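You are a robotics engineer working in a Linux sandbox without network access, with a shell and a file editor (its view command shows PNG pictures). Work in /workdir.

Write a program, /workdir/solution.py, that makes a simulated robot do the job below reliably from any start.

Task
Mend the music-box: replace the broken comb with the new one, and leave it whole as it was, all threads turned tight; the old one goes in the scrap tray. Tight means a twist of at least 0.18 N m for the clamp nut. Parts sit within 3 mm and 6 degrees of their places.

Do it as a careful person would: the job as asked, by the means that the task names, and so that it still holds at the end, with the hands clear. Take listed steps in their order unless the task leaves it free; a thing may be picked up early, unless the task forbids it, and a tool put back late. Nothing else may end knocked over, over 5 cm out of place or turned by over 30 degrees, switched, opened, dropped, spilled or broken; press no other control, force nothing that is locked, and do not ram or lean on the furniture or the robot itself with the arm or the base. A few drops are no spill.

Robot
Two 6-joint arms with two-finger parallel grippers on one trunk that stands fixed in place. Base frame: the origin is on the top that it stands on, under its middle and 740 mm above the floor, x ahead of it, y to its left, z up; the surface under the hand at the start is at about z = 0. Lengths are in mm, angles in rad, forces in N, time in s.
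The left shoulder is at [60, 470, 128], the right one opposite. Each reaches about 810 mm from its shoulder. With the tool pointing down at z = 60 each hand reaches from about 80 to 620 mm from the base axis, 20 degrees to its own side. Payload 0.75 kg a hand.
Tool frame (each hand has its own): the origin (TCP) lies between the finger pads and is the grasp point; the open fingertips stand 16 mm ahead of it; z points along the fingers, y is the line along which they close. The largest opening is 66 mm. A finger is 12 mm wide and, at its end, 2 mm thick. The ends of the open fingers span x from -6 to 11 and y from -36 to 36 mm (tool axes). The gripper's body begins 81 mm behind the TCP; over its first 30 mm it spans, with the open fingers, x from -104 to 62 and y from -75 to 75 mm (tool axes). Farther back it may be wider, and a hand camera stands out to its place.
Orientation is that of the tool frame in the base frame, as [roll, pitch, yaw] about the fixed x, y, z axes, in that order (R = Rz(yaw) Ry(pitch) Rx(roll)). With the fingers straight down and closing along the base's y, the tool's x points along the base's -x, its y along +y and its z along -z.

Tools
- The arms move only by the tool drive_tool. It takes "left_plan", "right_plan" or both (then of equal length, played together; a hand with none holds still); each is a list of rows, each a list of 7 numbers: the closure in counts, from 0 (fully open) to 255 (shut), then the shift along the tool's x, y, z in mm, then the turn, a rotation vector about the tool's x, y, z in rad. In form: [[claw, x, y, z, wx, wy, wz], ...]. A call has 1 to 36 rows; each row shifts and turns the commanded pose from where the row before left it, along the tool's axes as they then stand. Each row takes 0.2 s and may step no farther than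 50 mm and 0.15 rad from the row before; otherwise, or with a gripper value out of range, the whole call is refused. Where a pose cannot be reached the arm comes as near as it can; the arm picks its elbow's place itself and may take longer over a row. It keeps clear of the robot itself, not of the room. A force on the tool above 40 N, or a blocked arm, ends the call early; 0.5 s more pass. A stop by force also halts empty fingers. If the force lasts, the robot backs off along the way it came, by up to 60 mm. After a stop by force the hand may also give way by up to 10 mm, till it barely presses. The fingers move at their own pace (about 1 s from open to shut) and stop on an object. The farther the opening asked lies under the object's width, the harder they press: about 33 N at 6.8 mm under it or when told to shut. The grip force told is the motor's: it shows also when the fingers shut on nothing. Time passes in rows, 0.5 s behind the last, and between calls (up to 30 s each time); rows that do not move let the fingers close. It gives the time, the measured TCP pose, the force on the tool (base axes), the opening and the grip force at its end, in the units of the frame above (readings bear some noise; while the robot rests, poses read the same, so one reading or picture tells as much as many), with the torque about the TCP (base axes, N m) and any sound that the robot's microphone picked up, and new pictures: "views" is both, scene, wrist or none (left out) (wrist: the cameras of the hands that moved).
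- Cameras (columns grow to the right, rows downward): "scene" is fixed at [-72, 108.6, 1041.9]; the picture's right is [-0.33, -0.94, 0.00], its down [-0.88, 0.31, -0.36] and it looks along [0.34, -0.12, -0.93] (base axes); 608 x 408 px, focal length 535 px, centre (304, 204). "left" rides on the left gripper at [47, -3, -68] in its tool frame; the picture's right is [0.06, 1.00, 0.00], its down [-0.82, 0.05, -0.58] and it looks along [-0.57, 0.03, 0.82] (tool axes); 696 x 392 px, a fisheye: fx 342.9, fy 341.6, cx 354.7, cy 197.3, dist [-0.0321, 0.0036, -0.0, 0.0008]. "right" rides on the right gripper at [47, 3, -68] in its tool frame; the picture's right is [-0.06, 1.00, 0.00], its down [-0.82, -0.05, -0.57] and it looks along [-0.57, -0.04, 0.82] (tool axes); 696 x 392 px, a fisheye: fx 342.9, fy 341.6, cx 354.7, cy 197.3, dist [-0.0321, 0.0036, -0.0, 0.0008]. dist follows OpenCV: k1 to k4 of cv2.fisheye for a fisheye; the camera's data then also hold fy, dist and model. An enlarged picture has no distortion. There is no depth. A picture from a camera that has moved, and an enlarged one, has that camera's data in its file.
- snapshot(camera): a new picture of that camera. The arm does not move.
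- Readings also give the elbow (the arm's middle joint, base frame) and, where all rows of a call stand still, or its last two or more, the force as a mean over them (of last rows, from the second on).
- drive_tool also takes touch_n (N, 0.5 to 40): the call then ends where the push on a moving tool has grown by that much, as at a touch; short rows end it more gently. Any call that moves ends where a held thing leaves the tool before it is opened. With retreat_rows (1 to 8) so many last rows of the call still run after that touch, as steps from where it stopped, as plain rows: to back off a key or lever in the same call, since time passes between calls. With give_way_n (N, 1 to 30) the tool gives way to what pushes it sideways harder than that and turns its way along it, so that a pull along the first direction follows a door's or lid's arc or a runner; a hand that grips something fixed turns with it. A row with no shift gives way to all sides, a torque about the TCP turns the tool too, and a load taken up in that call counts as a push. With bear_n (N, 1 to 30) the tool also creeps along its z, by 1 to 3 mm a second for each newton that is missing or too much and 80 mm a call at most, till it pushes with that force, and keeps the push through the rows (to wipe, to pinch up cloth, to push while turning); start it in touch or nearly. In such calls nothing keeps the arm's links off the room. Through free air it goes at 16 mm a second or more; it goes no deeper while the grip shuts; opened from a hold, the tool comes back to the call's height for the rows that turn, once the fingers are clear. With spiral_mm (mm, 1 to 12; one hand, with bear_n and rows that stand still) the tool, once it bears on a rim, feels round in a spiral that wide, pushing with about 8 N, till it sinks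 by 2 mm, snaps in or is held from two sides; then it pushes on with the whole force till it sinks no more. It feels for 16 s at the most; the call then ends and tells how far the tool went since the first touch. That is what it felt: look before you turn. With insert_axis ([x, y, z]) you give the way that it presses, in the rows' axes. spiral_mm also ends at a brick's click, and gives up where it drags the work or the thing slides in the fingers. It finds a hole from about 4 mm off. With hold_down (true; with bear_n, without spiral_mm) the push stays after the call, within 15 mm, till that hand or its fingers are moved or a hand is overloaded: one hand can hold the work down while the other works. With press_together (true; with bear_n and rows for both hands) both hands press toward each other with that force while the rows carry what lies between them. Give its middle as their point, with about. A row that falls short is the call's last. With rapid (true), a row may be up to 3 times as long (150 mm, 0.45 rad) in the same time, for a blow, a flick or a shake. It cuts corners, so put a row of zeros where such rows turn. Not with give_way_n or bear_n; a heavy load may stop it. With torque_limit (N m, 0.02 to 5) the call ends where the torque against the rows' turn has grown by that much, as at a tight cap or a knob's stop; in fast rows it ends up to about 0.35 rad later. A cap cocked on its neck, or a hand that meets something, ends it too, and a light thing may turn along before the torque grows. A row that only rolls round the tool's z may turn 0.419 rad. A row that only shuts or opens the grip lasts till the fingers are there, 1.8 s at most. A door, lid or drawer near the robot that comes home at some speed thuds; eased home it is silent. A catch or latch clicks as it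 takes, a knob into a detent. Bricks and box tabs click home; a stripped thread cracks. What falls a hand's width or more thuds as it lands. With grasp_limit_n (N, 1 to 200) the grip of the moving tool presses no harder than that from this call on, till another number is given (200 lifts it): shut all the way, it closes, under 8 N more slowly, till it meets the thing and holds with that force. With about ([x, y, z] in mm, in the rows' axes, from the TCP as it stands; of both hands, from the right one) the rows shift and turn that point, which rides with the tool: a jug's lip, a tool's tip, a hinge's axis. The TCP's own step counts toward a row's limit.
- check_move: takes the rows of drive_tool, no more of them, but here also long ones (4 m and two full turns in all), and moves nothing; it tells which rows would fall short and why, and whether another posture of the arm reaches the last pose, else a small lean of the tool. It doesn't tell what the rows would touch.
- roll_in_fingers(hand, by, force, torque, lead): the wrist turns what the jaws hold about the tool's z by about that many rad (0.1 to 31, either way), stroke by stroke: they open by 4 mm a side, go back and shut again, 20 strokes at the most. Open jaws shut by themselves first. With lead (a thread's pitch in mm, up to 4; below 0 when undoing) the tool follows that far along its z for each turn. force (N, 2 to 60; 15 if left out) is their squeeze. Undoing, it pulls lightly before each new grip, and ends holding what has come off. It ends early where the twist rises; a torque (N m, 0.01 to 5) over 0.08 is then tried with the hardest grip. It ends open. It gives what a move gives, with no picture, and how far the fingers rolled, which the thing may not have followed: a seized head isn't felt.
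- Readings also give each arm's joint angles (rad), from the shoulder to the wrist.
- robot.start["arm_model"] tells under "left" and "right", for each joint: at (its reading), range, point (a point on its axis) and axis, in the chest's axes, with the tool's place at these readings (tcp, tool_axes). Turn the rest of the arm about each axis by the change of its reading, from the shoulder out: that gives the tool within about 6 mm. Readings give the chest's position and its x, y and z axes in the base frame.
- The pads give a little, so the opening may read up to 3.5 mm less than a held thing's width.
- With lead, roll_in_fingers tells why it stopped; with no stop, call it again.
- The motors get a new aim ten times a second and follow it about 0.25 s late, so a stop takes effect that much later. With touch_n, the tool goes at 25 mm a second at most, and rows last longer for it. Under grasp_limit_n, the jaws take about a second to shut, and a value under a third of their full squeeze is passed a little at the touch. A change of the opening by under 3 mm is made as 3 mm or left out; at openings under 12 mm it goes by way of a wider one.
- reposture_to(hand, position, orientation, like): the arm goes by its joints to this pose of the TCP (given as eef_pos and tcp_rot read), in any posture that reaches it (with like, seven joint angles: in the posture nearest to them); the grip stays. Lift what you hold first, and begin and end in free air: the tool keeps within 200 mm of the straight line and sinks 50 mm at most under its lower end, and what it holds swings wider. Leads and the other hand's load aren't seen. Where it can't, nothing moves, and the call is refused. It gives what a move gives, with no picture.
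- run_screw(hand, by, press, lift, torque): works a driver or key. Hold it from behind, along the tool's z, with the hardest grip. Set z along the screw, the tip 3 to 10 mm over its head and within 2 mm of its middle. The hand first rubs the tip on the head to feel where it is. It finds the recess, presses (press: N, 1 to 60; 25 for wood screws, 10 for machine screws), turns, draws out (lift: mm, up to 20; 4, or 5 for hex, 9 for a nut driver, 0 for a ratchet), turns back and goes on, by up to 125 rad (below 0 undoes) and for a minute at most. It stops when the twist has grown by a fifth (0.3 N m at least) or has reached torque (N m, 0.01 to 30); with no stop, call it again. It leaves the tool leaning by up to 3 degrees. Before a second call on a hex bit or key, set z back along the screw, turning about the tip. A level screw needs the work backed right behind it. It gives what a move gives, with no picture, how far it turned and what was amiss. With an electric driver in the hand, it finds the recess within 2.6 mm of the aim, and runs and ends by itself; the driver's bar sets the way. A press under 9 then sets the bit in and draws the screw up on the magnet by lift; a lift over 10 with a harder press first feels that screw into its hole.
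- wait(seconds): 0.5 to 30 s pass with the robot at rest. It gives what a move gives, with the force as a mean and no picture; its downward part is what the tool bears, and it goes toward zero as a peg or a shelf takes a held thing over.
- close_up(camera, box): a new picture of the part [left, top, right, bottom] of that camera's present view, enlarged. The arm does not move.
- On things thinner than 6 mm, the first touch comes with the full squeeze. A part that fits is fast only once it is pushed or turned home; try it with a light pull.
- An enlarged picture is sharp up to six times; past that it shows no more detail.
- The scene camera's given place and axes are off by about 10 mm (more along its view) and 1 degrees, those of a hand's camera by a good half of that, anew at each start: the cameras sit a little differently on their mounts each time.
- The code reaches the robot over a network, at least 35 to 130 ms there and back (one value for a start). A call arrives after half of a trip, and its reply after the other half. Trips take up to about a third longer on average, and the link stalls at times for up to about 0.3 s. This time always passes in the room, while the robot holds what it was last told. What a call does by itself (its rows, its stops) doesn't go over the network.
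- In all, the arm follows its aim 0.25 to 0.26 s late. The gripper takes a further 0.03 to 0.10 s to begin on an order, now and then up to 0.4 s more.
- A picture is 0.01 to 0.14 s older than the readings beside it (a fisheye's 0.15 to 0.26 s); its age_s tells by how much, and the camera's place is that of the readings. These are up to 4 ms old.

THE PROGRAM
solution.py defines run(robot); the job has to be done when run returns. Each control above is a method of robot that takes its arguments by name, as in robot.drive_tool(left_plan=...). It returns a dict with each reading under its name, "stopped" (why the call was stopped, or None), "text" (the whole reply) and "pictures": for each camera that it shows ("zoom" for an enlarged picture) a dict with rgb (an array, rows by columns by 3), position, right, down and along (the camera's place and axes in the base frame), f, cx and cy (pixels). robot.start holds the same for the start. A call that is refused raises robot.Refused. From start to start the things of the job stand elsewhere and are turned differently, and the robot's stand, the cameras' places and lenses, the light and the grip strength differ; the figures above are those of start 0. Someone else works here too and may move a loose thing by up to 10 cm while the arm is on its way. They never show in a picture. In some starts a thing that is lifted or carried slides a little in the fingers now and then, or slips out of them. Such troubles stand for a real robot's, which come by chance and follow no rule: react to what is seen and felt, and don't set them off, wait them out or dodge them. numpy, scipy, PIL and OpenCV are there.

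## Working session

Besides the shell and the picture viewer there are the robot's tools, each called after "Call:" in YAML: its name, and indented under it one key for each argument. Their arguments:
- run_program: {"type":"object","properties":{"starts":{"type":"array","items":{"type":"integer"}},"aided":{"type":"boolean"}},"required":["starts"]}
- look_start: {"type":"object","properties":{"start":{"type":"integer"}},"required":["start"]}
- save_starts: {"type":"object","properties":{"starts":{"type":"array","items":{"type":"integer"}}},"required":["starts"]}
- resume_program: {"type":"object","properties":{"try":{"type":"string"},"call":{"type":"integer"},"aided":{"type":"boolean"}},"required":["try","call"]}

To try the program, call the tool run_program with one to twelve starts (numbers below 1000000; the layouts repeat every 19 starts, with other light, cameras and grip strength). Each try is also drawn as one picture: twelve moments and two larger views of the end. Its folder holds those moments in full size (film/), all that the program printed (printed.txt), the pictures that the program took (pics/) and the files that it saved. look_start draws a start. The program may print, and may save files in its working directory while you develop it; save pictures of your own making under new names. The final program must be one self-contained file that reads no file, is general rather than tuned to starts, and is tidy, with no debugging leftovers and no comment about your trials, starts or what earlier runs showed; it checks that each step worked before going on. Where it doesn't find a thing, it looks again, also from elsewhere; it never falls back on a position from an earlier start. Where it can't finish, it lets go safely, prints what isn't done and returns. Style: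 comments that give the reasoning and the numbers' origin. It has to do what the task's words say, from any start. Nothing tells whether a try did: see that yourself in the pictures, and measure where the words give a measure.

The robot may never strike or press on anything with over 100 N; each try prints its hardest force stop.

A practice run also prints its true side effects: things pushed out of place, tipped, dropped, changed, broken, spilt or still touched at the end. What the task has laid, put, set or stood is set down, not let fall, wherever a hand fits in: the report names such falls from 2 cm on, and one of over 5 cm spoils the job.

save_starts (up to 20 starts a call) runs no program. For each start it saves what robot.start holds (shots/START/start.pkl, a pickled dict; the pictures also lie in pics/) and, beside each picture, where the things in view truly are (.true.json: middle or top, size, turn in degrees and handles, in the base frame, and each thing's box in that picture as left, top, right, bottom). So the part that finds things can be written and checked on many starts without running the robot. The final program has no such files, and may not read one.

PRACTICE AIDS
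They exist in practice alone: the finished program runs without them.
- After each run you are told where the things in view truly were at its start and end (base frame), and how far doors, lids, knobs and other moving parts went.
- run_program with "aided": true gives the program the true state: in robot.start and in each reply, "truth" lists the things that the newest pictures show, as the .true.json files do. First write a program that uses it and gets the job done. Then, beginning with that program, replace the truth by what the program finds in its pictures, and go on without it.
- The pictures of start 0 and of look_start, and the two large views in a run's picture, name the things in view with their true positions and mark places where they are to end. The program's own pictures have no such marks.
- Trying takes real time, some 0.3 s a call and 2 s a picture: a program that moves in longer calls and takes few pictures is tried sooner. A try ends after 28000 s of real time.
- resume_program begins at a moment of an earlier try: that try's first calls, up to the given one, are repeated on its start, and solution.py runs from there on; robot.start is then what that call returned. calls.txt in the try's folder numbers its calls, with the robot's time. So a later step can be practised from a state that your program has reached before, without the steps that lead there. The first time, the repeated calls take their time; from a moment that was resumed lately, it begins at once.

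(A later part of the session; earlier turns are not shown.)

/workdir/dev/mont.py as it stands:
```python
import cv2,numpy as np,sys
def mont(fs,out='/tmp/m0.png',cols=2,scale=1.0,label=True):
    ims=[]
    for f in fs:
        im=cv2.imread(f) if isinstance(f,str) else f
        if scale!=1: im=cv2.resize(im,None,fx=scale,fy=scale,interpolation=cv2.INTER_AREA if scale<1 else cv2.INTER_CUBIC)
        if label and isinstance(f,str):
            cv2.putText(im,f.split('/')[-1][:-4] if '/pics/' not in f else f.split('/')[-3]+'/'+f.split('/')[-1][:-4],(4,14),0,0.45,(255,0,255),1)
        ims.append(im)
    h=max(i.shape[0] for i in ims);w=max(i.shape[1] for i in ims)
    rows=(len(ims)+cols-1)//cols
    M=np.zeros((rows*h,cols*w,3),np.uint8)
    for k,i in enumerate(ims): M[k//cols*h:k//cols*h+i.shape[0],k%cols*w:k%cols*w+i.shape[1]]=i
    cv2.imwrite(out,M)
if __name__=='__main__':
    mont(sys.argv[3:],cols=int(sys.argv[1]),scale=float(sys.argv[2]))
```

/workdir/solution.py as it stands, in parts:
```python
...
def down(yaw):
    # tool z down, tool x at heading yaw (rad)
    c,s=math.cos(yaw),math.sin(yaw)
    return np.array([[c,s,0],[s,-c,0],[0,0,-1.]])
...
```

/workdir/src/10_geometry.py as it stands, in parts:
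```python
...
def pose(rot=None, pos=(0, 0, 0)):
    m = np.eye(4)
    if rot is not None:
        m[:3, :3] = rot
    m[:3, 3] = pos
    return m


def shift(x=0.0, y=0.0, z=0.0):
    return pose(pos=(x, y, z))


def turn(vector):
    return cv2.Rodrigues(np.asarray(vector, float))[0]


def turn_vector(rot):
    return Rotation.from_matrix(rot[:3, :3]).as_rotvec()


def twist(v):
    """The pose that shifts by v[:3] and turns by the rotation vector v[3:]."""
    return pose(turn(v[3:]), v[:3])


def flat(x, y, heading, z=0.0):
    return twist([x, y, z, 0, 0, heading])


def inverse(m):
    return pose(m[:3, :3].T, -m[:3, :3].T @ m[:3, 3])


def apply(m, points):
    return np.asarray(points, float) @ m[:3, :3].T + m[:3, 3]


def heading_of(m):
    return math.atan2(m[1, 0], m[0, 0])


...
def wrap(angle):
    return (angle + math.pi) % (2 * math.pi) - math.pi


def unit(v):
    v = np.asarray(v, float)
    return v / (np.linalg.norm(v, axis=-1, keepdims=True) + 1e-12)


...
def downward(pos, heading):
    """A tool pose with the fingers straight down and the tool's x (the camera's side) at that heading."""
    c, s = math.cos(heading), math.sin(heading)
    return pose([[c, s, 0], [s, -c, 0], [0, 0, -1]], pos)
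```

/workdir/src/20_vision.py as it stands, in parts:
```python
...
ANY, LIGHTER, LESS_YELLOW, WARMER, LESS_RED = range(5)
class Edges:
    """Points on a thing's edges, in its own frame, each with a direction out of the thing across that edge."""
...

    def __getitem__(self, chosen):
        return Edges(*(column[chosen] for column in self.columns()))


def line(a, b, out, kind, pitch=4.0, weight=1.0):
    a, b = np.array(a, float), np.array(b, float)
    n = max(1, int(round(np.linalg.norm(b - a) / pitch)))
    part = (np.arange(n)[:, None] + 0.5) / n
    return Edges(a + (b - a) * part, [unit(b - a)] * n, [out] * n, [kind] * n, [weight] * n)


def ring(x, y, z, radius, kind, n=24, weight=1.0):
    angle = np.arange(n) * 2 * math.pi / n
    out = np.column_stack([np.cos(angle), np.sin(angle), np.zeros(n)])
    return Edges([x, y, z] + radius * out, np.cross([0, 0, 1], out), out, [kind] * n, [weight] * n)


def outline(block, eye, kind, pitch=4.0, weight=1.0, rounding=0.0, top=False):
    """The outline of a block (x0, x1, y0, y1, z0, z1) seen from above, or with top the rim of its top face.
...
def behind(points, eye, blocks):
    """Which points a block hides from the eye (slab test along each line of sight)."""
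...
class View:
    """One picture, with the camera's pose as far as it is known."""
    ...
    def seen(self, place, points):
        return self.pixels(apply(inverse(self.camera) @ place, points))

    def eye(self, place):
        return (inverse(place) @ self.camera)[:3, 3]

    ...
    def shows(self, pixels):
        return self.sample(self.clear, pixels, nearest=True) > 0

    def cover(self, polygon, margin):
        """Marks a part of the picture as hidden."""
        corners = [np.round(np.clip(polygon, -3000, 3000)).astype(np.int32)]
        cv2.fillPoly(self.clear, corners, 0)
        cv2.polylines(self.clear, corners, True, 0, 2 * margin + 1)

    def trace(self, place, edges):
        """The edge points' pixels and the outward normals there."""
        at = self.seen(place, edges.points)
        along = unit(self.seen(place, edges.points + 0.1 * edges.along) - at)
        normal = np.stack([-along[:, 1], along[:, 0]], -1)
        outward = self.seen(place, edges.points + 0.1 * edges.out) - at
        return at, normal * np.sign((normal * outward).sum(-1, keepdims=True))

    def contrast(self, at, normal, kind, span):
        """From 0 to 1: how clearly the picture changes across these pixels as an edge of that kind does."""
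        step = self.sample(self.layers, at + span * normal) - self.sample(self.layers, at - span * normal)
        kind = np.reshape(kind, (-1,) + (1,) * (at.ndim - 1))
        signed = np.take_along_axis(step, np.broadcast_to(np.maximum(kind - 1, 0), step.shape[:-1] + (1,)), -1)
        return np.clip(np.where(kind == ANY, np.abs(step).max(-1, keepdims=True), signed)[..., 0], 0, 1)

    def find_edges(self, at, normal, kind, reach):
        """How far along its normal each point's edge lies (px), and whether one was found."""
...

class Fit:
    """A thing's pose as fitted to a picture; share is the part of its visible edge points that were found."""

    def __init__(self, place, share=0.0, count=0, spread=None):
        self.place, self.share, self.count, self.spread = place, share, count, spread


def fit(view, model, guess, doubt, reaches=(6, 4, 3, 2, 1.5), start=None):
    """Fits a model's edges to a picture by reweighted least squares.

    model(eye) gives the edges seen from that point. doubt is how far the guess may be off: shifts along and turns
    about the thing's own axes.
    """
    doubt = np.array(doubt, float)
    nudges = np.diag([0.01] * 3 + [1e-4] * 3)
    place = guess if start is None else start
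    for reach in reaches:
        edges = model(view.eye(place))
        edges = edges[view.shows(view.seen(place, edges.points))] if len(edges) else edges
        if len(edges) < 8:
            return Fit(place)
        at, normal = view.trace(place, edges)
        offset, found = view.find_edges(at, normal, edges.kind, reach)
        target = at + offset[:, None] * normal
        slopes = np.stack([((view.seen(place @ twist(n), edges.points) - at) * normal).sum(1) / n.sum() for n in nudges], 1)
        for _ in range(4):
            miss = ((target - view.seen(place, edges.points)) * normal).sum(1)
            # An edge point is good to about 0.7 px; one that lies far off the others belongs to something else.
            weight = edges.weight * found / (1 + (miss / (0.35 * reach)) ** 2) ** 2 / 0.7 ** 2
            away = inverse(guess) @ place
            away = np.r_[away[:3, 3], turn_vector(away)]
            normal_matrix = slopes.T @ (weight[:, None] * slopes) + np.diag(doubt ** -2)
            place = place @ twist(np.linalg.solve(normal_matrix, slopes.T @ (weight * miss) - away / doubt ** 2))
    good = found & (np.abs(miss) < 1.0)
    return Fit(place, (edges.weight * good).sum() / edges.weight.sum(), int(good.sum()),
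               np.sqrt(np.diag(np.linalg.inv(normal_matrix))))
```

```bash
cd /workdir; python - <<'E'
import re
p='src/20_vision.py';s=open(p).read()
i=s.index('class Fit:')
s=s[:i]+'''class Fit:
    """A thing's pose as fitted to pictures; share is the part of its visible edge points that were found."""

    def __init__(self, place, share=0.0, count=0, spread=(math.inf,) * 6):
        self.place, self.share, self.count, self.spread = place, share, count, np.array(spread)

    @property
    def score(self):
        """The share, marked down where little of the thing is in view."""
        return self.share * self.count / (self.count + 12)


def fit(sightings, guess, doubt, reaches=(6, 4, 3, 2, 1.5), start=None):
    """Fits a thing's edges to pictures by reweighted least squares, looking ever less far (px) for them.

    sightings are pairs of a view and a model; model(eye) gives the edges seen from that point. doubt is how far
    the guess may be off: shifts along and turns about the thing's own axes.
    """
    doubt = np.array(doubt, float)
    nudges = np.diag([0.01] * 3 + [1e-4] * 3)
    place = guess if start is None else start
    for reach in reaches:
        rows = []
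        for view, model in sightings:
            edges = view.visible(place, model)
            if len(edges):
                at, normal = view.trace(place, edges)
                slopes = [((view.seen(place @ twist(n), edges.points) - at) * normal).sum(1) / n.sum() for n in nudges]
                rows.append(np.column_stack([*view.find_edges(at, normal, edges.kind, reach), edges.weight, *slopes]))
        if sum(map(len, rows)) < 8:
            return Fit(place)
        rows = np.concatenate(rows)
        offset, found, worth, slopes = rows[:, 0], rows[:, 1], rows[:, 2], rows[:, 3:]
        away = inverse(guess) @ place
        away = np.r_[away[:3, 3], turn_vector(away)]
        miss = offset
        for _ in range(5):
            # An edge point is good to about 0.7 px; one that lies far off the others belongs to something else.
            weight = worth * found / (1 + (miss / (0.35 * reach)) ** 2) ** 2 / 0.7 ** 2
            normal_matrix = slopes.T @ (weight[:, None] * slopes) + np.diag(doubt ** -2)
            step = np.linalg.solve(normal_matrix, slopes.T @ (weight * offset) - away / doubt ** 2)
            miss = offset - slopes @ step
        place = place @ twist(step)
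    good = found * (np.abs(miss) < 1.0)
    return Fit(place, worth @ good / worth.sum(), int(good.sum()), np.sqrt(np.diag(np.linalg.inv(normal_matrix))))


def search(view, model, guess, shifts, span, most=3):
    """The likeliest places of a thing, best first, among these shifts of the guess along its own axes."""
    edges = model(view.eye(guess))
    normal = view.trace(guess, edges)[1]
    at = view.seen(guess, edges.points[:, None] + shifts[None])
    weight = view.shows(at) * edges.weight[:, None]
    score = (view.contrast(at, normal[:, None], edges.kind, span) * weight).sum(0) / (weight.sum(0) + 20)
    best = []
    for _ in range(most):
        k = score.argmax()
        best.append((score[k], guess @ shift(*shifts[k])))
        score[np.linalg.norm(shifts - shifts[k], axis=1) < 4] = -1
    return best


def lattice(reach, step):
    """All shifts within these reaches along x, y and z, at these steps."""
    axes = [np.arange(-(r // s), r // s + 1) * s for r, s in zip(reach, step)]
    return np.stack(np.meshgrid(*axes), -1).reshape(-1, 3)
'''
s=s.replace('''    def trace(self, place, edges):''','''    def visible(self, place, model):
        edges = model(self.eye(place))
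        return edges[self.shows(self.seen(place, edges.points))] if len(edges) else edges

    def trace(self, place, edges):''')
s=s.replace('''    def __getitem__(self, chosen):
        return Edges(*(column[chosen] for column in self.columns()))
''','''    def __getitem__(self, chosen):
        return Edges(*(column[chosen] for column in self.columns()))

    def moved(self, m):
        return Edges(apply(m, self.points), self.along @ m[:3, :3].T, self.out @ m[:3, :3].T, self.kind, self.weight)
''')
open(p,'w').write(s)
E
cat > src/30_models.py <<'E'


# ---------------------------------------------------------------- shapes
# Sizes were measured in enlarged pictures. Each thing's frame has its origin under its middle and x along its length.
# On the box, y points from the studs to the cylinder. A block is (x0, x1, y0, y1, z0, z1).

WOOD = (-149.3, 149.3, -79.3, 79.3, 0.4, 21.2)
PLATE = (-134.3, 134.3, -67.0, 67.0, 22.0, 26.2)
BED = (-61.8, 61.8, -49.0, -22.6, 26.2, 42.0)
WORKS = (-130, 126, 18, 68, 27, 78)
STUD_X, STUD_Y, STUD_TOP, STUD_RADIUS = 42.0, -36.0, 66.0, 2.5
BAR = (-59.9, 59.9, -11.0, 11.0, 0.0, 7.7)
NUT_RADIUS, NUT_HEIGHT, NUT_HOLE = 13.1, 14.0, 3.16
COMB_BACK = (-60.0, 60.0, -34.0, -8.0, 0.0, 10.0)
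COMB_TEETH = (-58.0, 58.0, -8.0, 34.0, 7.0, 10.0)

# Where the parts belong on the box.
COMB_SEAT = shift(0, -15, 42)
BAR_SEAT = shift(0, STUD_Y, 52)
NUT_SEATS = {end: shift(end * STUD_X, STUD_Y, 60) for end in (-1, 1)}

# A finger's outline as its camera sees it, from the front of its root round the tip to the back of its root.
# Tool frame, y counted from the finger's inner face.
FINGER = np.array([[15.3, 18.1, -20], [8.4, 1.45, 16], [8.4, -0.1, 16], [-1.5, -0.1, 16], [-14.2, 3.4, -18]])
TIP = 16.0


def finger_corners(gap, sign):
    return (FINGER + [0, gap / 2, 0]) * [1, sign, 1]


def finger_edges(gap):
    edges = Edges()
    for sign in (-1, 1):
        a, b, c, d, e = finger_corners(gap, sign)
        edges += line(a, b, [1, sign, 0], LIGHTER, 3) + line(b, c, [1, 0, 1], LIGHTER)
        edges += line(c, d, [0, -sign, 0], LIGHTER, 1.7) + line(d, e, [0, -sign, 0], LIGHTER, 2)
    return edges


def shrunk(block, by, offset=(0, 0, 0)):
    return np.array(block) + np.repeat(offset, 2) + np.tile([by, -by], 3)


def nut_edges(eye):
    return ring(0, 0, NUT_HEIGHT, NUT_RADIUS, WARMER, 32) + ring(0, 0, NUT_HEIGHT, NUT_HOLE, LIGHTER, 12)


def box_model(comb=True, bar=True, nuts=(-1, 1)):
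    """The box with these parts in their places."""
    blocks = [WORKS, shrunk(BED, 1)]
    if comb:
        blocks += [shrunk(part, 0.5, COMB_SEAT[:3, 3]) for part in (COMB_BACK, COMB_TEETH)]
    if bar:
        blocks.append(shrunk(BAR, 1, BAR_SEAT[:3, 3]))
    blocks += [shrunk((-12, 12, -12, 12, 0, NUT_HEIGHT), 1, NUT_SEATS[end][:3, 3]) for end in nuts]

    def model(eye):
        edges = outline(WOOD, eye, LIGHTER, 6, rounding=3.7) + outline(PLATE, eye, LESS_YELLOW, 6)
        edges += outline(BED, eye, WARMER)
        for end in (-1, 1):
            edges += ring(end * 125.8, -58.1, 29, 1.6, LIGHTER, 8)
        if bar:
            edges += outline(shrunk(BAR, 0, BAR_SEAT[:3, 3]), eye, LESS_YELLOW)
        for end in nuts:
            edges += nut_edges(eye).moved(NUT_SEATS[end])
        return edges[~behind(edges.points, eye, blocks)]
    return model
E
cat > src/40_hand.py <<'E'


# ---------------------------------------------------------------- the arms

OPENING = 66.0
ROLL_LIMIT = 3.05
# The readings list seven joints, of which the third is a blank.
JOINTS = [0, 1, 3, 4, 5, 6]
# The joints have friction (5 to 14 mrad each way) and play, so they stop at the same place only when they come from
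# the same side. They back off by this much (rad) before a fine move; the signs are those of a hand that goes down.
RUN_UP = np.array([0.03, 0.035, 0.035, 0.035, -0.05, 0.06])


class Hand:
    """An arm with its gripper and camera. It takes and gives true poses, and allows for the readings' error."""

    def __init__(self, robot, side, readings):
        self.robot, self.side, self.readings = robot, side, readings
        self.sign = 1 if side == 'left' else -1
        arm = readings['arm_model'][side]
        chest = pose(np.transpose(readings['chest axes']), readings['chest position'])
        self.joint_zero = np.array(arm['at'])[JOINTS]
        self.joint_points = apply(chest, arm['point'])[JOINTS]
        self.joint_axes = unit(np.array(arm['axis']) @ chest[:3, :3].T)[JOINTS]
        self.shoulder = self.joint_points[0, :2]
        # The camera's place on the gripper as the robot's description gives it; calibrate() refines it.
        s = self.sign
        axes = np.column_stack([[0.06 * s, 0.9982, 0], [-0.817, 0.049 * s, -0.5745], [-0.5735, 0.035 * s, 0.8185]])
        self.mount = pose(Rotation.from_matrix(axes).as_matrix(), [47, -2.8 * s, -68.1])
        self.error_turn, self.error_shift = np.eye(3), np.zeros(3)
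        self.claw = 255 * (1 - self.gap / OPENING)

    def reading(self, name):
        return np.array(self.readings[f'{self.side}_{name}'])

    @property
    def gap(self):
        return float(self.reading('finger_gap'))

    @property
    def read(self):
        return pose(Rotation.from_euler('xyz', self.reading('tcp_rot')).as_matrix(), self.reading('eef_pos'))

    def bearing(self, point):
        away = np.asarray(point)[:2] - self.shoulder
        return math.atan2(away[1], away[0])

    def distance(self, point):
        return np.linalg.norm(np.asarray(point)[:2] - self.shoulder)

    def error_at(self, point):
        """The readings' error sits mostly in the wrist, so it swings round the shoulder with the arm."""
        swing = turn([0, 0, self.bearing(point)])
        return swing @ self.error_turn @ swing.T, swing @ self.error_shift

    @property
    def tool(self):
        read = self.read
        rot, pos = self.error_at(read[:3, 3])
        return pose(rot @ read[:3, :3], read[:3, 3] + pos)

    def as_read(self, target):
        point = target[:3, 3]
        for _ in range(3):
            rot, pos = self.error_at(point)
            point = target[:3, 3] - pos
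        return pose(rot.T @ target[:3, :3], point)

    def anchor(self, seen, known):
        """Learns the readings' error from a thing that shows at one pose and is known to be at another."""
        true, read = known @ inverse(seen) @ self.tool, self.read
        swing = turn([0, 0, self.bearing(read[:3, 3])])
        self.error_turn = swing.T @ true[:3, :3] @ read[:3, :3].T @ swing
        self.error_shift = swing.T @ (true[:3, 3] - read[:3, 3])

    def roll_for(self, target):
        """The last joint's angle at a downward pose: 0 with the camera on the shoulder's side."""
        return wrap(heading_of(target) - self.bearing(target[:3, 3]) - math.pi)

    def jacobian(self):
        """How the tool shifts and turns (base axes) with each joint."""
        link, columns = np.eye(4), []
        changes = self.reading('joint angles')[JOINTS] - self.joint_zero
        for point, axis, change in zip(self.joint_points, self.joint_axes, changes):
            along = link[:3, :3] @ axis
            columns.append(np.r_[np.cross(along, self.read[:3, 3] - apply(link, point)), along])
            link = link @ shift(*point) @ pose(turn(axis * change)) @ shift(*-point)
        return np.transpose(columns)

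    def call(self, control, **arguments):
        reply = getattr(self.robot, control)(**arguments)
        self.readings.update(reply)
        return reply

    def rows(self, poses, step, turn_step):
        """Rows of drive_tool that lead from the present reading through these poses, also given as read."""
        rows, here = [], self.read
        for there in poses:
            whole = inverse(here) @ there
            rotation = turn_vector(whole)
            n = max(1, math.ceil(max(np.linalg.norm(whole[:3, 3]) / step, np.linalg.norm(rotation) / turn_step)))
            rows += [[round(self.claw), *map(float, turn(-rotation * k / n) @ whole[:3, 3] / n), *map(float, rotation / n)]
                     for k in range(n)]
            here = there
        return rows

    def drive(self, poses, step=30.0, turn_step=0.12, **options):
        """Goes through poses given as read. Returns why it was stopped, or None."""
        rows = self.rows(poses, step, turn_step)
        for first in range(0, len(rows), 36):
            stopped = self.call('drive_tool', **{f'{self.side}_plan': rows[first:first + 36]}, **options)['stopped']
            if stopped:
                return stopped
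        return None

    def move(self, target, **options):
        return self.drive([self.as_read(target)], **options)

    def nudge(self, x=0.0, y=0.0, z=0.0, **options):
        return self.drive([shift(x, y, z) @ self.read], **options)

    def swing(self, target, **options):
        """A long move. The hand rolls the way that keeps its last joint in range."""
        start, end = self.read, self.as_read(target)
        roll = self.roll_for(end) - self.roll_for(start) + wrap(self.bearing(end[:3, 3]) - self.bearing(start[:3, 3]))
        lean = turn_vector(turn([0, 0, -roll]) @ end[:3, :3] @ start[:3, :3].T)
        n = max(1, math.ceil(abs(roll) / 0.8))
        return self.drive([pose(turn([0, 0, roll * k]) @ turn(lean * k) @ start[:3, :3], (1 - k) * start[:3, 3] + k * end[:3, 3])
                           for k in np.arange(1, n + 1) / n], **options)

    def approach(self, target):
        """A fine move in free air: comes at the target from about 20 mm above, every joint from its usual side."""
        end = self.as_read(target)
        back = -self.jacobian() @ RUN_UP
        start = pose(turn(back[3:]) @ end[:3, :3], end[:3, 3] + back[:3])
        return self.drive([start, start, end], step=8, turn_step=0.04)

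    def open_to(self, gap, **options):
        self.claw = 255 * (1 - gap / OPENING)
        self.drive([self.read], **options)

    def look(self):
        """A new picture from the hand's camera, with the fingers masked."""
        view = View(self.call('snapshot', camera=self.side)['pictures'][self.side], self.tool @ self.mount)
        for sign in (-1, 1):
            a, b, c, d, e = view.seen(self.tool, finger_corners(self.gap, sign))
            # From their roots the fingers run on to the picture's side and bottom.
            far = view.picture['cx'] + sign * 400
            view.cover(np.array([a, b, c, d, e, 3 * e - 2 * d, [far, 500], [far, a[1] - 8], a + [sign * 40, -8]]), 3)
        return view

    def calibrate(self):
        """Finds where the camera sits from the outline of the fingers at two openings."""
        sightings = []
        for gap in (24.0, 50.0):
            self.open_to(gap)
            self.call('wait', seconds=0.5)
            edges = finger_edges(self.gap).moved(inverse(self.mount))
            view = View(self.call('snapshot', camera=self.side)['pictures'][self.side], np.eye(4))
            sightings.append((view, lambda eye, edges=edges: edges))
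        # Cameras sit off by about 3 mm across their view, 7 mm along it and a third of a degree.
        starts = search(*sightings[-1], np.eye(4), lattice((12, 12, 21), (1.5, 1.5, 3)), span=5)
        best = max((fit(sightings, np.eye(4), [3, 3, 7] + [0.006] * 3, start=start) for _, start in starts), key=lambda f: f.score)
        if best.share > 0.6:
            self.mount = self.mount @ inverse(best.place)
        return best
E
cat > dev/build.sh <<'E'
#!/bin/sh
# build.sh            -> real program;  build.sh dev/xN.py [glob] -> library + experiment
cd /workdir
if [ -z "$1" ]; then cat src/*.py > solution.py; else cat src/*.py dev/xlib.py "$@" > solution.py; fi
python -m py_compile solution.py
E
chmod +x dev/build.sh
cat > dev/xlib.py <<'E'

import pickle
np.set_printoptions(precision=2,suppress=True,linewidth=200)
def things(r):
    d={}
    for t in r['truth']: d.setdefault(t['name'],[]).append(t)
    return d
def true_place(T,name,k=0):
    t=T[name][k];return flat(t['centre'][0],t['centre'][1],math.radians(t['yaw']),t['foot_top_z'][0])
def six(m): return np.r_[m[:3,3],turn_vector(m)*57.3]
def diff(a,b): return np.r_[a[:3,3]-b[:3,3],turn_vector(a[:3,:3]@b[:3,:3].T)*57.3]
def say(h,tag,r=None):
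    print(f"{tag} t={h.readings['time']} tool={h.tool[:3,3]} F={h.reading('force')} T={h.reading('wrist_torque')} gap={h.gap} gf={h.reading('grasp_force')} stop={h.readings['stopped']}")
    extra=[l for l in h.readings['text'].split('\n') if not l.startswith(('left_','right_','time','chest','left joints','right joints'))]
    if extra: print('    ',extra)
META=[]
def keep(h,view,tag,**k):
    META.append(dict(tag=tag,side=h.side,pic=view.picture,camera=view.camera,clear=np.packbits(view.clear),tool=h.tool,read=h.read,mount=h.mount,gap=h.gap,**k))
def dump(): pickle.dump(META,open('meta.pkl','wb'))
def see_box(h,box,model,wide=False,tag='box'):
    v=h.look();doubt=[20,20,20,.06,.06,.06]
    if wide:
        c=[x for dy in(-.08,-.04,0,.04,.08) for x in search(v,model,box@flat(0,0,dy),lattice((30,30,10),(1.5,1.5,10)),3,2)]
        c.sort(key=lambda x:-x[0])
        f=max((fit([(v,model)],box,doubt,(10,6,4,3,2,1.5),p) for _,p in c[:6]),key=lambda f:f.score)
    else:
        f=max((fit([(v,model)],box,doubt,(8,6,4,3,2,1.5),p) for _,p in search(v,model,box,lattice((6,6,0),(1,1,1)),2,2)),key=lambda f:f.score)
    keep(h,v,tag,place=f.place,share=f.share)
    d=six(inverse(box)@f.place);h.anchor(f.place,box)
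    return f,d
E
cat > dev/x1.py <<'E'
def run(robot):
    st=dict(robot.start);T=things(st);L,R=(Hand(robot,s,st) for s in('left','right'))
    box=true_place(T,'musical box');yaw=heading_of(box)
    L.swing(downward([300,380,250],math.pi));h=R
    f=h.calibrate();print('cal',f.share,f.count,six(f.place))
    at=lambda x,z,a:box@downward([x,STUD_Y,z],a)
    h.open_to(44);h.swing(at(42,200,-math.pi/2));h.move(at(42,135,-math.pi/2));m=box_model()
    f,d=see_box(h,box,m,True);print('first',f.share,f.count,d)
    for x,z,a in((42,95,-math.pi/2),(42,95,0),(63,100,0),(0,95,0),(42,95,-math.pi/2)):
        t=at(x,z,a);h.swing(shift(0,0,15)@t)
        for i in range(4):
            h.approach(t);e=diff(h.tool,t);f,d=see_box(h,box,m);print(x,z,i,'read',e,'seen',diff(h.tool,t),round(f.share,2),f.count)
        if x==42:
            for i in range(3):
                h.nudge(z=-5,step=2.5);t=shift(0,0,-5)@t;e=diff(h.tool,t);f,d=see_box(h,box,m);print('  down','read',e,'seen',diff(h.tool,t),round(f.share,2),f.count)
            if a==0 or st['time']<60:h.nudge(z=30)
    say(h,'before')
    h.open_to(0);say(h,'shut');see_box(h,box,m,tag='grip');h.open_to(36)
    for i in range(3):
        r=h.call('roll_in_fingers',hand='right',by=-6.28,force=30,lead=-1.0);say(h,'roll')
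        v=h.look();keep(h,v,'roll');print([(t['name'],t['centre'],t['yaw']) for t in st['truth'] if 'nut' in t['name']])
        if h.gap<28:break
    dump()
E
dev/build.sh dev/x1.py; grep -n "def fit\|fit(" dev/*.py | head -0
```

```text
(no output)
```

Call:
run_program:
  starts: [8]
  aided: true

```text
start 8: the program ran to its end; ended at 139 s after 81 calls; force stops 0; side effects: mbox nut is still touched; picture: runs/010_start8/film.png
truly, at the start (base frame, mm): musical box middle [263.0, -7.0, 40.0], turned -95.0 degrees; new comb middle [190.0, -283.0, 5.0], turned -45.0 degrees; clamp bar middle [227.0, -4.0, 56.0], turned -95.0 degrees; clamp nut middle [231.0, 38.0, 67.0], turned -95.0 degrees; clamp nut middle [224.0, -46.0, 67.0], turned -95.0 degrees; broken comb middle [249.0, -5.0, 47.0], turned -95.0 degrees; scrap tray inside top [319.0, 322.0, 4.0], turned -65.0 degrees; leaflet middle [547.0, -37.0, 133.0], turned -90.0 degrees; scrap tray middle [319.0, 322.0, 13.0], turned -65.0 degrees
truly, at the end (base frame, mm): musical box middle [263.0, -7.0, 40.0], turned -95.0 degrees; new comb middle [190.0, -283.0, 5.0], turned -45.0 degrees; clamp bar middle [227.0, -4.0, 56.0], turned -95.0 degrees; clamp nut middle [231.0, 38.0, 67.0], turned -95.0 degrees; clamp nut middle [224.0, -46.0, 68.0], turned 130.0 degrees; broken comb middle [248.0, -6.0, 47.0], turned -95.0 degrees; scrap tray inside top [319.0, 322.0, 4.0], turned -65.0 degrees; scrap tray middle [319.0, 322.0, 13.0], turned -65.0 degrees; leaflet middle [547.0, -37.0, 133.0], turned -90.0 degrees

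42 95 3 read [ 0.14 -0.05  0.9   0.28 -0.28 -0.09] seen [-0.36  0.14  1.14  0.32 -0.27 -0.17] 0.86 221
  down read [-0.76  0.74  1.14  0.33 -0.28 -0.28] seen [-0.86  0.75  0.8   0.34 -0.3  -0.19] 0.85 220
  down read [-1.16  0.25  1.2   0.34 -0.3  -0.19] seen [-1.15  0.16  1.24  0.33 -0.23 -0.19] 0.83 215
  down read [-0.95  0.26  1.04  0.34 -0.24 -0.31] seen [-1.1   0.45  1.28  0.32 -0.17 -0.2 ] 0.82 202
63 100 0 read [ 3.72 -1.77 11.98  1.39 -0.77 -0.14] seen [ 3.99 -2.13 12.25  1.31 -0.86 -0.35] 0.9 209
63 100 1 read [ 1.37  1.59 -0.55 -0.33  0.21  0.19] seen [ 1.42  1.45 -0.83 -0.25  0.17  0.21] 0.89 209
63 100 2 read [ 0.32 -1.75 -1.53  0.15  0.01 -0.05] seen [ 0.34 -1.46 -1.19  0.08  0.07 -0.01] 0.89 211
63 100 3 read [-0.37  0.05  2.11 -0.04 -0.15 -0.13] seen [-0.4  -0.16  1.99  0.02 -0.23 -0.13] 0.85 229
0 95 0 read [ 1.6   3.85  5.69  0.01 -0.19  0.16] seen [ 1.51  4.21  5.33 -0.   -0.23 -0.29] 0.95 158
0 95 1 read [-0.8   0.11 -0.27  0.18 -0.08 -0.22] seen [-0.77 -0.25 -0.05  0.11 -0.04 -0.07] 0.81 164
0 95 2 read [ 1.75 -0.66 -0.55 -0.02  0.1   0.09] seen [ 2.27 -0.49 -0.35 -0.01  0.15 -0.06] 0.9 156
0 95 3 read [ 0.46 -0.78 -0.35  0.03 -0.09  0.  ] seen [-0.18 -0.56 -0.69  0.08 -0.47  0.44] 0.88 180
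42 95 0 read [ 3.79 -0.67 13.11  1.42 -0.44 -0.19] seen [ 4.15 -0.64 13.55  1.21 -0.38 -0.38] 0.91 262
42 95 1 read [-0.08  0.98  0.25  0.02 -0.28  0.02] seen [-0.48  1.    0.2   0.02 -0.16  0.07] 0.89 239
42 95 2 read [ 0.73  0.3  -0.7  -0.11 -0.08  0.29] seen [ 0.87  0.34 -0.99 -0.02 -0.1   0.26] 0.88 231
42 95 3 read [ 0.57 -0.76  0.81  0.07  0.4  -0.38] seen [ 0.47 -0.86  0.9   0.02  0.29 -0.19] 0.88 238
  down read [-1.04 -1.26  0.8  -0.03  0.29 -0.25] seen [-0.91 -0.96  0.84 -0.07  0.42 -0.35] 0.89 227
  down read [-1.02  0.14  1.14 -0.    0.41 -0.41] seen [-1.28 -0.07  0.51 -0.02  0.45 -0.31] 0.88 209
  down read [-1.18  0.03  0.81 -0.07  0.46 -0.31] seen [-1.38  0.28  1.08 -0.09  0.39 -0.31] 0.83 189
before t=91.4 tool=[222.09 -45.42  81.08] F=[-0.9  0.2  5. ] T=[-0.38  0.08  0.07] gap=44.6 gf=0.1 stop=None
     ['taken']
shut t=92.8 tool=[221.59 -45.42  80.88] F=[1.8 3.7 7.9] T=[-0.39 -0.06  0.06] gap=24.2 gf=31.8 stop=None
roll t=138.4 tool=[223.91 -43.61  80.24] F=[ 2.7  3.2 -0.4] T=[-0.2   0.52 -0.03] gap=23.9 gf=31.8 stop=the arm has no room for the strokes
     ['fingers rolled: -3.91', 'strokes: 6', 'stopped: the arm has no room for the strokes']
[('clamp nut', [231.0, 38.0, 67.0], -95.0), ('clamp nut', [224.0, -46.0, 68.0], 130.0)]
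```

```bash
cd /workdir; cat runs/010_start8/printed.txt | head -22; tail -5 runs/010_start8/calls.txt; ls runs/010_start8/pics | tail; python dev/mont.py 2 1 $(ls runs/010_start8/pics/*right.png | tail -4)
```

```text
cal 0.9539473684210527 145 [-3.98 -1.83 -2.34  0.61  0.01  0.44]
first 0.9144981412639405 246 [  2.4  -10.59  -1.26  -3.56   0.71  -0.37]
42 95 0 read [ 1.66 -3.74  0.06  0.18  0.33  0.21] seen [ 0.94 -4.18 -1.69  0.    0.33  0.72] 0.88 227
42 95 1 read [ 0.22  2.73  0.21  0.15 -0.1   0.04] seen [ 0.13  2.54  0.26  0.15 -0.08  0.01] 0.87 236
42 95 2 read [ 1.24  0.23 -0.24 -0.08  0.18  0.12] seen [ 1.42  0.12 -0.15 -0.02  0.11  0.03] 0.88 232
42 95 3 read [-0.59 -1.37  0.05  0.02 -0.3  -0.14] seen [-0.52 -1.13  0.56 -0.   -0.31 -0.1 ] 0.9 242
  down read [-1.13 -0.23  1.26  0.07 -0.26 -0.21] seen [-1.39 -0.29  0.79  0.09 -0.05 -0.12] 0.87 221
  down read [-1.79 -0.39  0.39  0.09 -0.05 -0.12] seen [-1.89 -0.17  0.43  0.05 -0.05 -0.07] 0.87 206
  down read [-1.69 -0.27  0.93 -0.07 -0.04 -0.07] seen [-2.06 -0.24  0.81  0.05 -0.07 -0.06] 0.87 198
42 95 0 read [ 3.78  0.25 17.31  1.66 -0.84  0.55] seen [ 4.34 -0.05 17.33  1.72 -0.71  0.33] 0.92 207
42 95 1 read [ 0.21 -0.04  0.43  0.3   0.2  -0.15] seen [ 0.15  0.04  0.19  0.37  0.22 -0.01] 0.88 202
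42 95 2 read [-0.46  0.54 -0.81 -0.35 -0.07  0.07] seen [ 0.24  0.35 -0.8  -0.35 -0.05  0.16] 0.87 199
42 95 3 read [ 0.14 -0.05  0.9   0.28 -0.28 -0.09] seen [-0.36  0.14  1.14  0.32 -0.27 -0.17] 0.86 221
  down read [-0.76  0.74  1.14  0.33 -0.28 -0.28] seen [-0.86  0.75  0.8   0.34 -0.3  -0.19] 0.85 220
  down read [-1.16  0.25  1.2   0.34 -0.3  -0.19] seen [-1.15  0.16  1.24  0.33 -0.23 -0.19] 0.83 215
  down read [-0.95  0.26  1.04  0.34 -0.24 -0.31] seen [-1.1   0.45  1.28  0.32 -0.17 -0.2 ] 0.82 202
63 100 0 read [ 3.72 -1.77 11.98  1.39 -0.77 -0.14] seen [ 3.99 -2.13 12.25  1.31 -0.86 -0.35] 0.9 209
63 100 1 read [ 1.37  1.59 -0.55 -0.33  0.21  0.19] seen [ 1.42  1.45 -0.83 -0.25  0.17  0.21] 0.89 209
63 100 2 read [ 0.32 -1.75 -1.53  0.15  0.01 -0.05] seen [ 0.34 -1.46 -1.19  0.08  0.07 -0.01] 0.89 211
63 100 3 read [-0.37  0.05  2.11 -0.04 -0.15 -0.13] seen [-0.4  -0.16  1.99  0.02 -0.23 -0.13] 0.85 229
0 95 0 read [ 1.6   3.85  5.69  0.01 -0.19  0.16] seen [ 1.51  4.21  5.33 -0.   -0.23 -0.29] 0.95 158
0 95 1 read [-0.8   0.11 -0.27  0.18 -0.08 -0.22] seen [-0.77 -0.25 -0.05  0.11 -0.04 -0.07] 0.81 164
77 92.8 s drive_tool
78 92.9 s snapshot
79 94.0 s drive_tool
80 138.4 s roll_in_fingers
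81 138.5 s snapshot
086_right.json
086_right.png
089_right.json
089_right.png
091_right.json
091_right.png
093_right.json
093_right.png
097_right.json
097_right.png
```

View /tmp/m0.png

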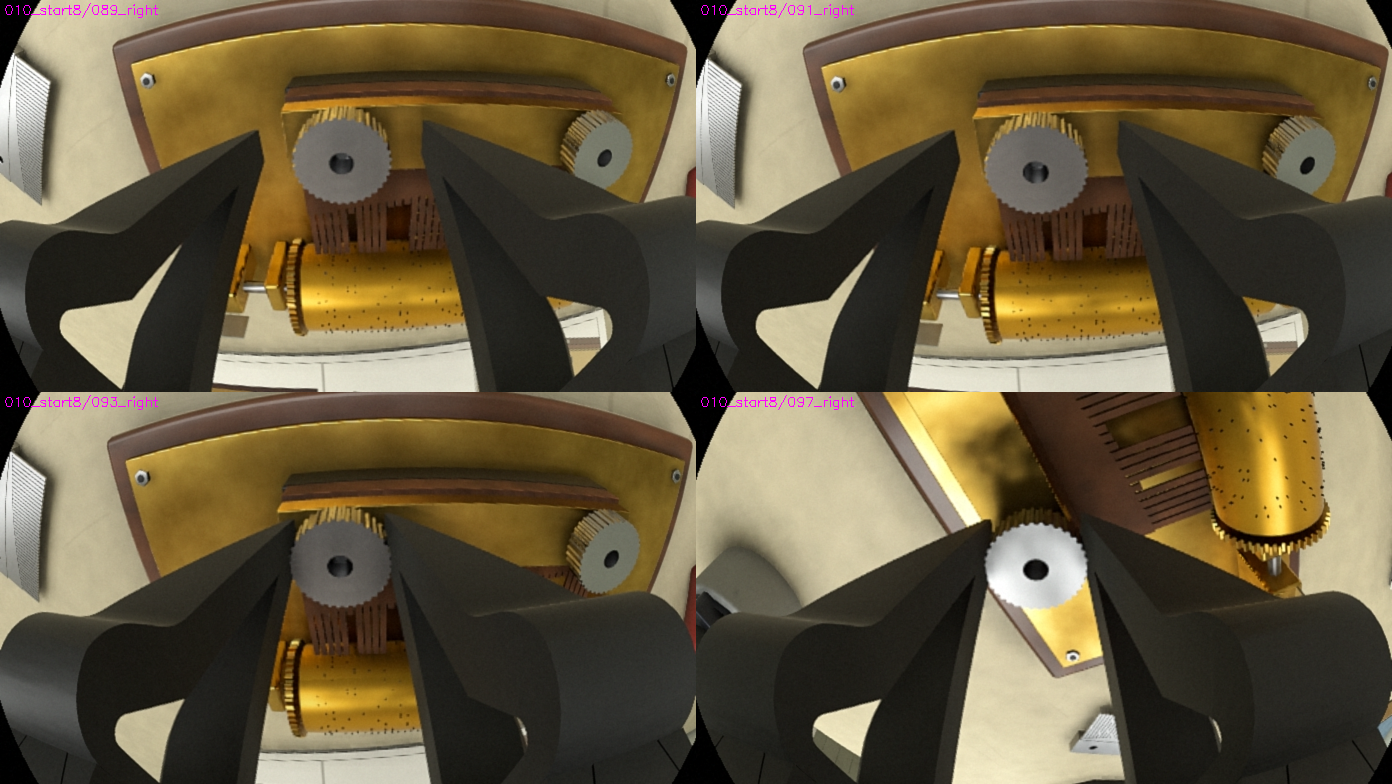

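```bash
cd /workdir; cat >> dev/xlib.py <<'E'
class Counted:
    def __init__(s,robot,n=0): s.r=robot;s.n=n;s.start=robot.start;s.Refused=robot.Refused
    def __getattr__(s,k):
        f=getattr(s.r,k)
        def g(**a):
            s.n+=1;return f(**a)
        return g
def checkpoint(name,robot,st,hands,**extra):
    d=dict(n=robot.n,st={k:v for k,v in st.items() if k!='pictures'},hands=[{k:v for k,v in vars(h).items() if k not in('robot','readings')} for h in hands],extra=extra)
    pickle.dump(d,open(f'cp_{name}.pkl','wb'));print('CHECKPOINT',name,robot.n);dump()
def begin(robot):
    if 'CP' in globals():
        import base64;d=pickle.loads(base64.b64decode(CP));robot=Counted(robot,d['n']);st=d['st'];st.update(robot.start)
        hs=[Hand(robot,s,st) for s in('left','right')]
        for h,v in zip(hs,d['hands']):vars(h).update(v)
        return robot,st,hs,d['extra']
    robot=Counted(robot);st=dict(robot.start)
    return robot,st,[Hand(robot,s,st) for s in('left','right')],{}
def tr(h,*names):
    print('   truth',[(t['name'],t['centre'],t['yaw'],t['tilt']) for t in h.readings.get('truth',[]) if any(n in t['name'] for n in names) and 'centre' in t])
def servo(h,box,m,t,n=3):
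    for i in range(n):
        h.approach(t);f,d=see_box(h,box,m);e=diff(h.tool,t);print('  servo',e,round(f.share,2),f.count)
        if np.abs(e[:3]).max()<.8:break
E
cat > dev/cp.sh <<'E'
#!/bin/sh
# cp.sh runs/NNN/cp_x.pkl : append the checkpoint to solution.py
python - "$1" <<'P'
import sys,base64,pickle
b=open(sys.argv[1],'rb').read();open('/workdir/solution.py','a').write('\nCP=%r\n'%base64.b64encode(b));print('resume at call',pickle.loads(b)['n'])
P
E
chmod +x dev/cp.sh
cat > dev/x2.py <<'E'
def roll(h,a,rise=0,step=.4,**k):
    n=max(1,math.ceil(abs(a)/step))
    return h.call('drive_tool',**{h.side+'_plan':[[round(h.claw),0,0,-rise/n,0,0,-a/n]]*n},**k)['stopped']
def run(robot):
    robot,st,(L,R),X=begin(robot);T=things(st)
    box=true_place(T,'musical box');yaw=heading_of(box)
    L.swing(downward([300,380,250],math.pi));h=R
    f=h.calibrate();print('cal',f.share,f.count,six(f.place))
    at=lambda x,z,a:box@downward([x,STUD_Y,z],a)
    h.open_to(40);h.swing(at(42,200,-math.pi/2));h.move(at(42,135,-math.pi/2));m=box_model()
    f,d=see_box(h,box,m,True);print('first',f.share,f.count,d)
    servo(h,box,m,at(42,95,-math.pi/2));h.nudge(z=-15,step=5);say(h,'at nut')
    checkpoint('nut',robot,st,[L,R],box=box)
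    print(h.reading('joint angles'),h.roll_for(h.read))
    roll(h,-2.2-h.roll_for(h.read));say(h,'rolled');print(h.reading('joint angles'))
    for i in range(9):
        h.open_to(0);say(h,'shut')
        for k in range(2):
            roll(h,2.1,rise=.5);say(h,'turn');keep(h,h.look(),'roll');tr(h,'nut')
        z0=h.tool[2,3];h.nudge(z=8,step=2);say(h,'pull');keep(h,h.look(),'pull');tr(h,'nut')
        if max(t['centre'][2] for t in things(st)['clamp nut'])>77:break
        h.nudge(z=-8,step=4);h.open_to(38);roll(h,-4.2);say(h,'back')
    h.nudge(z=15);keep(h,h.look(),'off');tr(h,'nut');checkpoint('off',robot,st,[L,R],box=box)
E
dev/build.sh dev/x2.py
```

```text
(no output)
```

Call:
run_program:
  starts: [8]
  aided: true

```text
start 8: the program ran to its end; ended at 129 s after 111 calls; force stops 0; side effects: none; picture: runs/011_start8/film.png
truly, at the start (base frame, mm): musical box middle [263.0, -7.0, 40.0], turned -95.0 degrees; new comb middle [190.0, -283.0, 5.0], turned -45.0 degrees; clamp bar middle [227.0, -4.0, 56.0], turned -95.0 degrees; clamp nut middle [231.0, 38.0, 67.0], turned -95.0 degrees; clamp nut middle [224.0, -46.0, 67.0], turned -95.0 degrees; broken comb middle [249.0, -5.0, 47.0], turned -95.0 degrees; scrap tray inside top [319.0, 322.0, 4.0], turned -65.0 degrees; leaflet middle [547.0, -37.0, 133.0], turned -90.0 degrees; scrap tray middle [319.0, 322.0, 13.0], turned -65.0 degrees
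truly, at the end (base frame, mm): musical box middle [261.0, -11.0, 40.0], turned -94.0 degrees; new comb middle [190.0, -283.0, 5.0], turned -45.0 degrees; clamp bar middle [225.0, -8.0, 56.0], turned -94.0 degrees; clamp nut middle [228.0, 34.0, 67.0], turned -94.0 degrees; clamp nut middle [222.0, -50.0, 73.0], turned -120.0 degrees; broken comb middle [246.0, -10.0, 47.0], turned -94.0 degrees; scrap tray inside top [319.0, 322.0, 4.0], turned -65.0 degrees; scrap tray middle [319.0, 322.0, 13.0], turned -65.0 degrees; leaflet middle [547.0, -37.0, 133.0], turned -90.0 degrees
gap=23.6 gf=31.8 stop=None
   truth [('clamp nut', [229.0, 36.0, 67.0], -94.0, 0), ('clamp nut', [223.0, -48.0, 71.0], 14.0, 0)]
turn t=98.8 tool=[224.61 -47.54  80.5 ] F=[-0.9 -3.9 -0.2] T=[-0.52  0.07  0.01] gap=23.6 gf=31.3 stop=None
   truth [('clamp nut', [229.0, 36.0, 67.0], -94.0, 0), ('clamp nut', [223.0, -48.0, 72.0], 135.0, 0)]
pull t=100.6 tool=[224.21 -48.64  80.6 ] F=[ -3.7  -6.4 -14.8] T=[ 0.45 -0.14 -0.03] gap=23.6 gf=32.1 stop=None
   truth [('clamp nut', [229.0, 35.0, 67.0], -94.0, 0), ('clamp nut', [223.0, -49.0, 72.0], 135.0, 0)]
back t=105.5 tool=[223.49 -45.33  81.2 ] F=[ 1.7  2.5 -0.7] T=[ 0.01  0.11 -0.01] gap=37.5 gf=0.1 stop=None
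shut t=106.7 tool=[220.27 -45.42  81.2 ] F=[ 0.1  4.1 -0.1] T=[-0.28  0.13 -0.01] gap=23.6 gf=32.0 stop=None
turn t=108.5 tool=[220.09 -52.43  81.5 ] F=[ -6.8 -16.9  -0.8] T=[ 0.19 -0.16 -0.13] gap=23.2 gf=31.8 stop=None
   truth [('clamp nut', [229.0, 35.0, 67.0], -94.0, 0), ('clamp nut', [223.0, -49.0, 72.0], -113.0, 0)]
turn t=110.5 tool=[226.52 -48.74  81.5 ] F=[-1.6 -7.8  0.1] T=[-0.45 -0.07  0.01] gap=23.2 gf=31.5 stop=None
   truth [('clamp nut', [229.0, 35.0, 67.0], -94.0, 0), ('clamp nut', [223.0, -49.0, 72.0], 7.0, 0)]
pull t=112.0 tool=[226.52 -48.64  81.7 ] F=[ -2.6 -10.1 -13.6] T=[ 0.42 -0.25 -0.04] gap=23.2 gf=32.0 stop=None
   truth [('clamp nut', [229.0, 35.0, 67.0], -94.0, 0), ('clamp nut', [223.0, -49.0, 72.0], 7.0, 0)]
back t=116.9 tool=[222.99 -44.73  82.2 ] F=[-2.7 -5.9 -2.9] T=[ 0.33 -0.09 -0.06] gap=38.4 gf=0.1 stop=None
shut t=117.9 tool=[218.75 -43.81  82.5 ] F=[-1.5  1.5 -0.3] T=[-0.05  0.01 -0.04] gap=22.6 gf=32.1 stop=None
turn t=119.7 tool=[219.59 -53.93  82.4 ] F=[ -5.  -14.3   4.1] T=[-0.29 -0.09  0.  ] gap=22.6 gf=31.8 stop=None
   truth [('clamp nut', [229.0, 35.0, 67.0], -94.0, 0), ('clamp nut', [223.0, -49.0, 73.0], 119.0, 0)]
turn t=121.6 tool=[228.64 -48.25  82.4 ] F=[-0.4 -4.9 -7.2] T=[-0.39  0.1  -0.04] gap=22.6 gf=31.8 stop=None
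   truth [('clamp nut', [229.0, 35.0, 67.0], -94.0, 0), ('clamp nut', [223.0, -49.0, 73.0], -120.0, 0)]
pull t=123.3 tool=[227.93 -49.25  82.8 ] F=[ -2.7 -10.2 -17.8] T=[ 0.44 -0.1  -0.1 ] gap=22.3 gf=31.8 stop=None
   truth [('clamp nut', [228.0, 34.0, 67.0], -94.0, 0), ('clamp nut', [222.0, -50.0, 73.0], -120.0, 0)]
back t=128.3 tool=[223.99 -45.13  82.9 ] F=[2.4 5.8 0.4] T=[-0.11 -0.04  0.03] gap=38.4 gf=0.0 stop=None
   truth [('clamp nut', [228.0, 34.0, 67.0], -94.0, 0), ('clamp nut', [222.0, -50.0, 73.0], -120.0, 0)]
CHECKPOINT off 111
```

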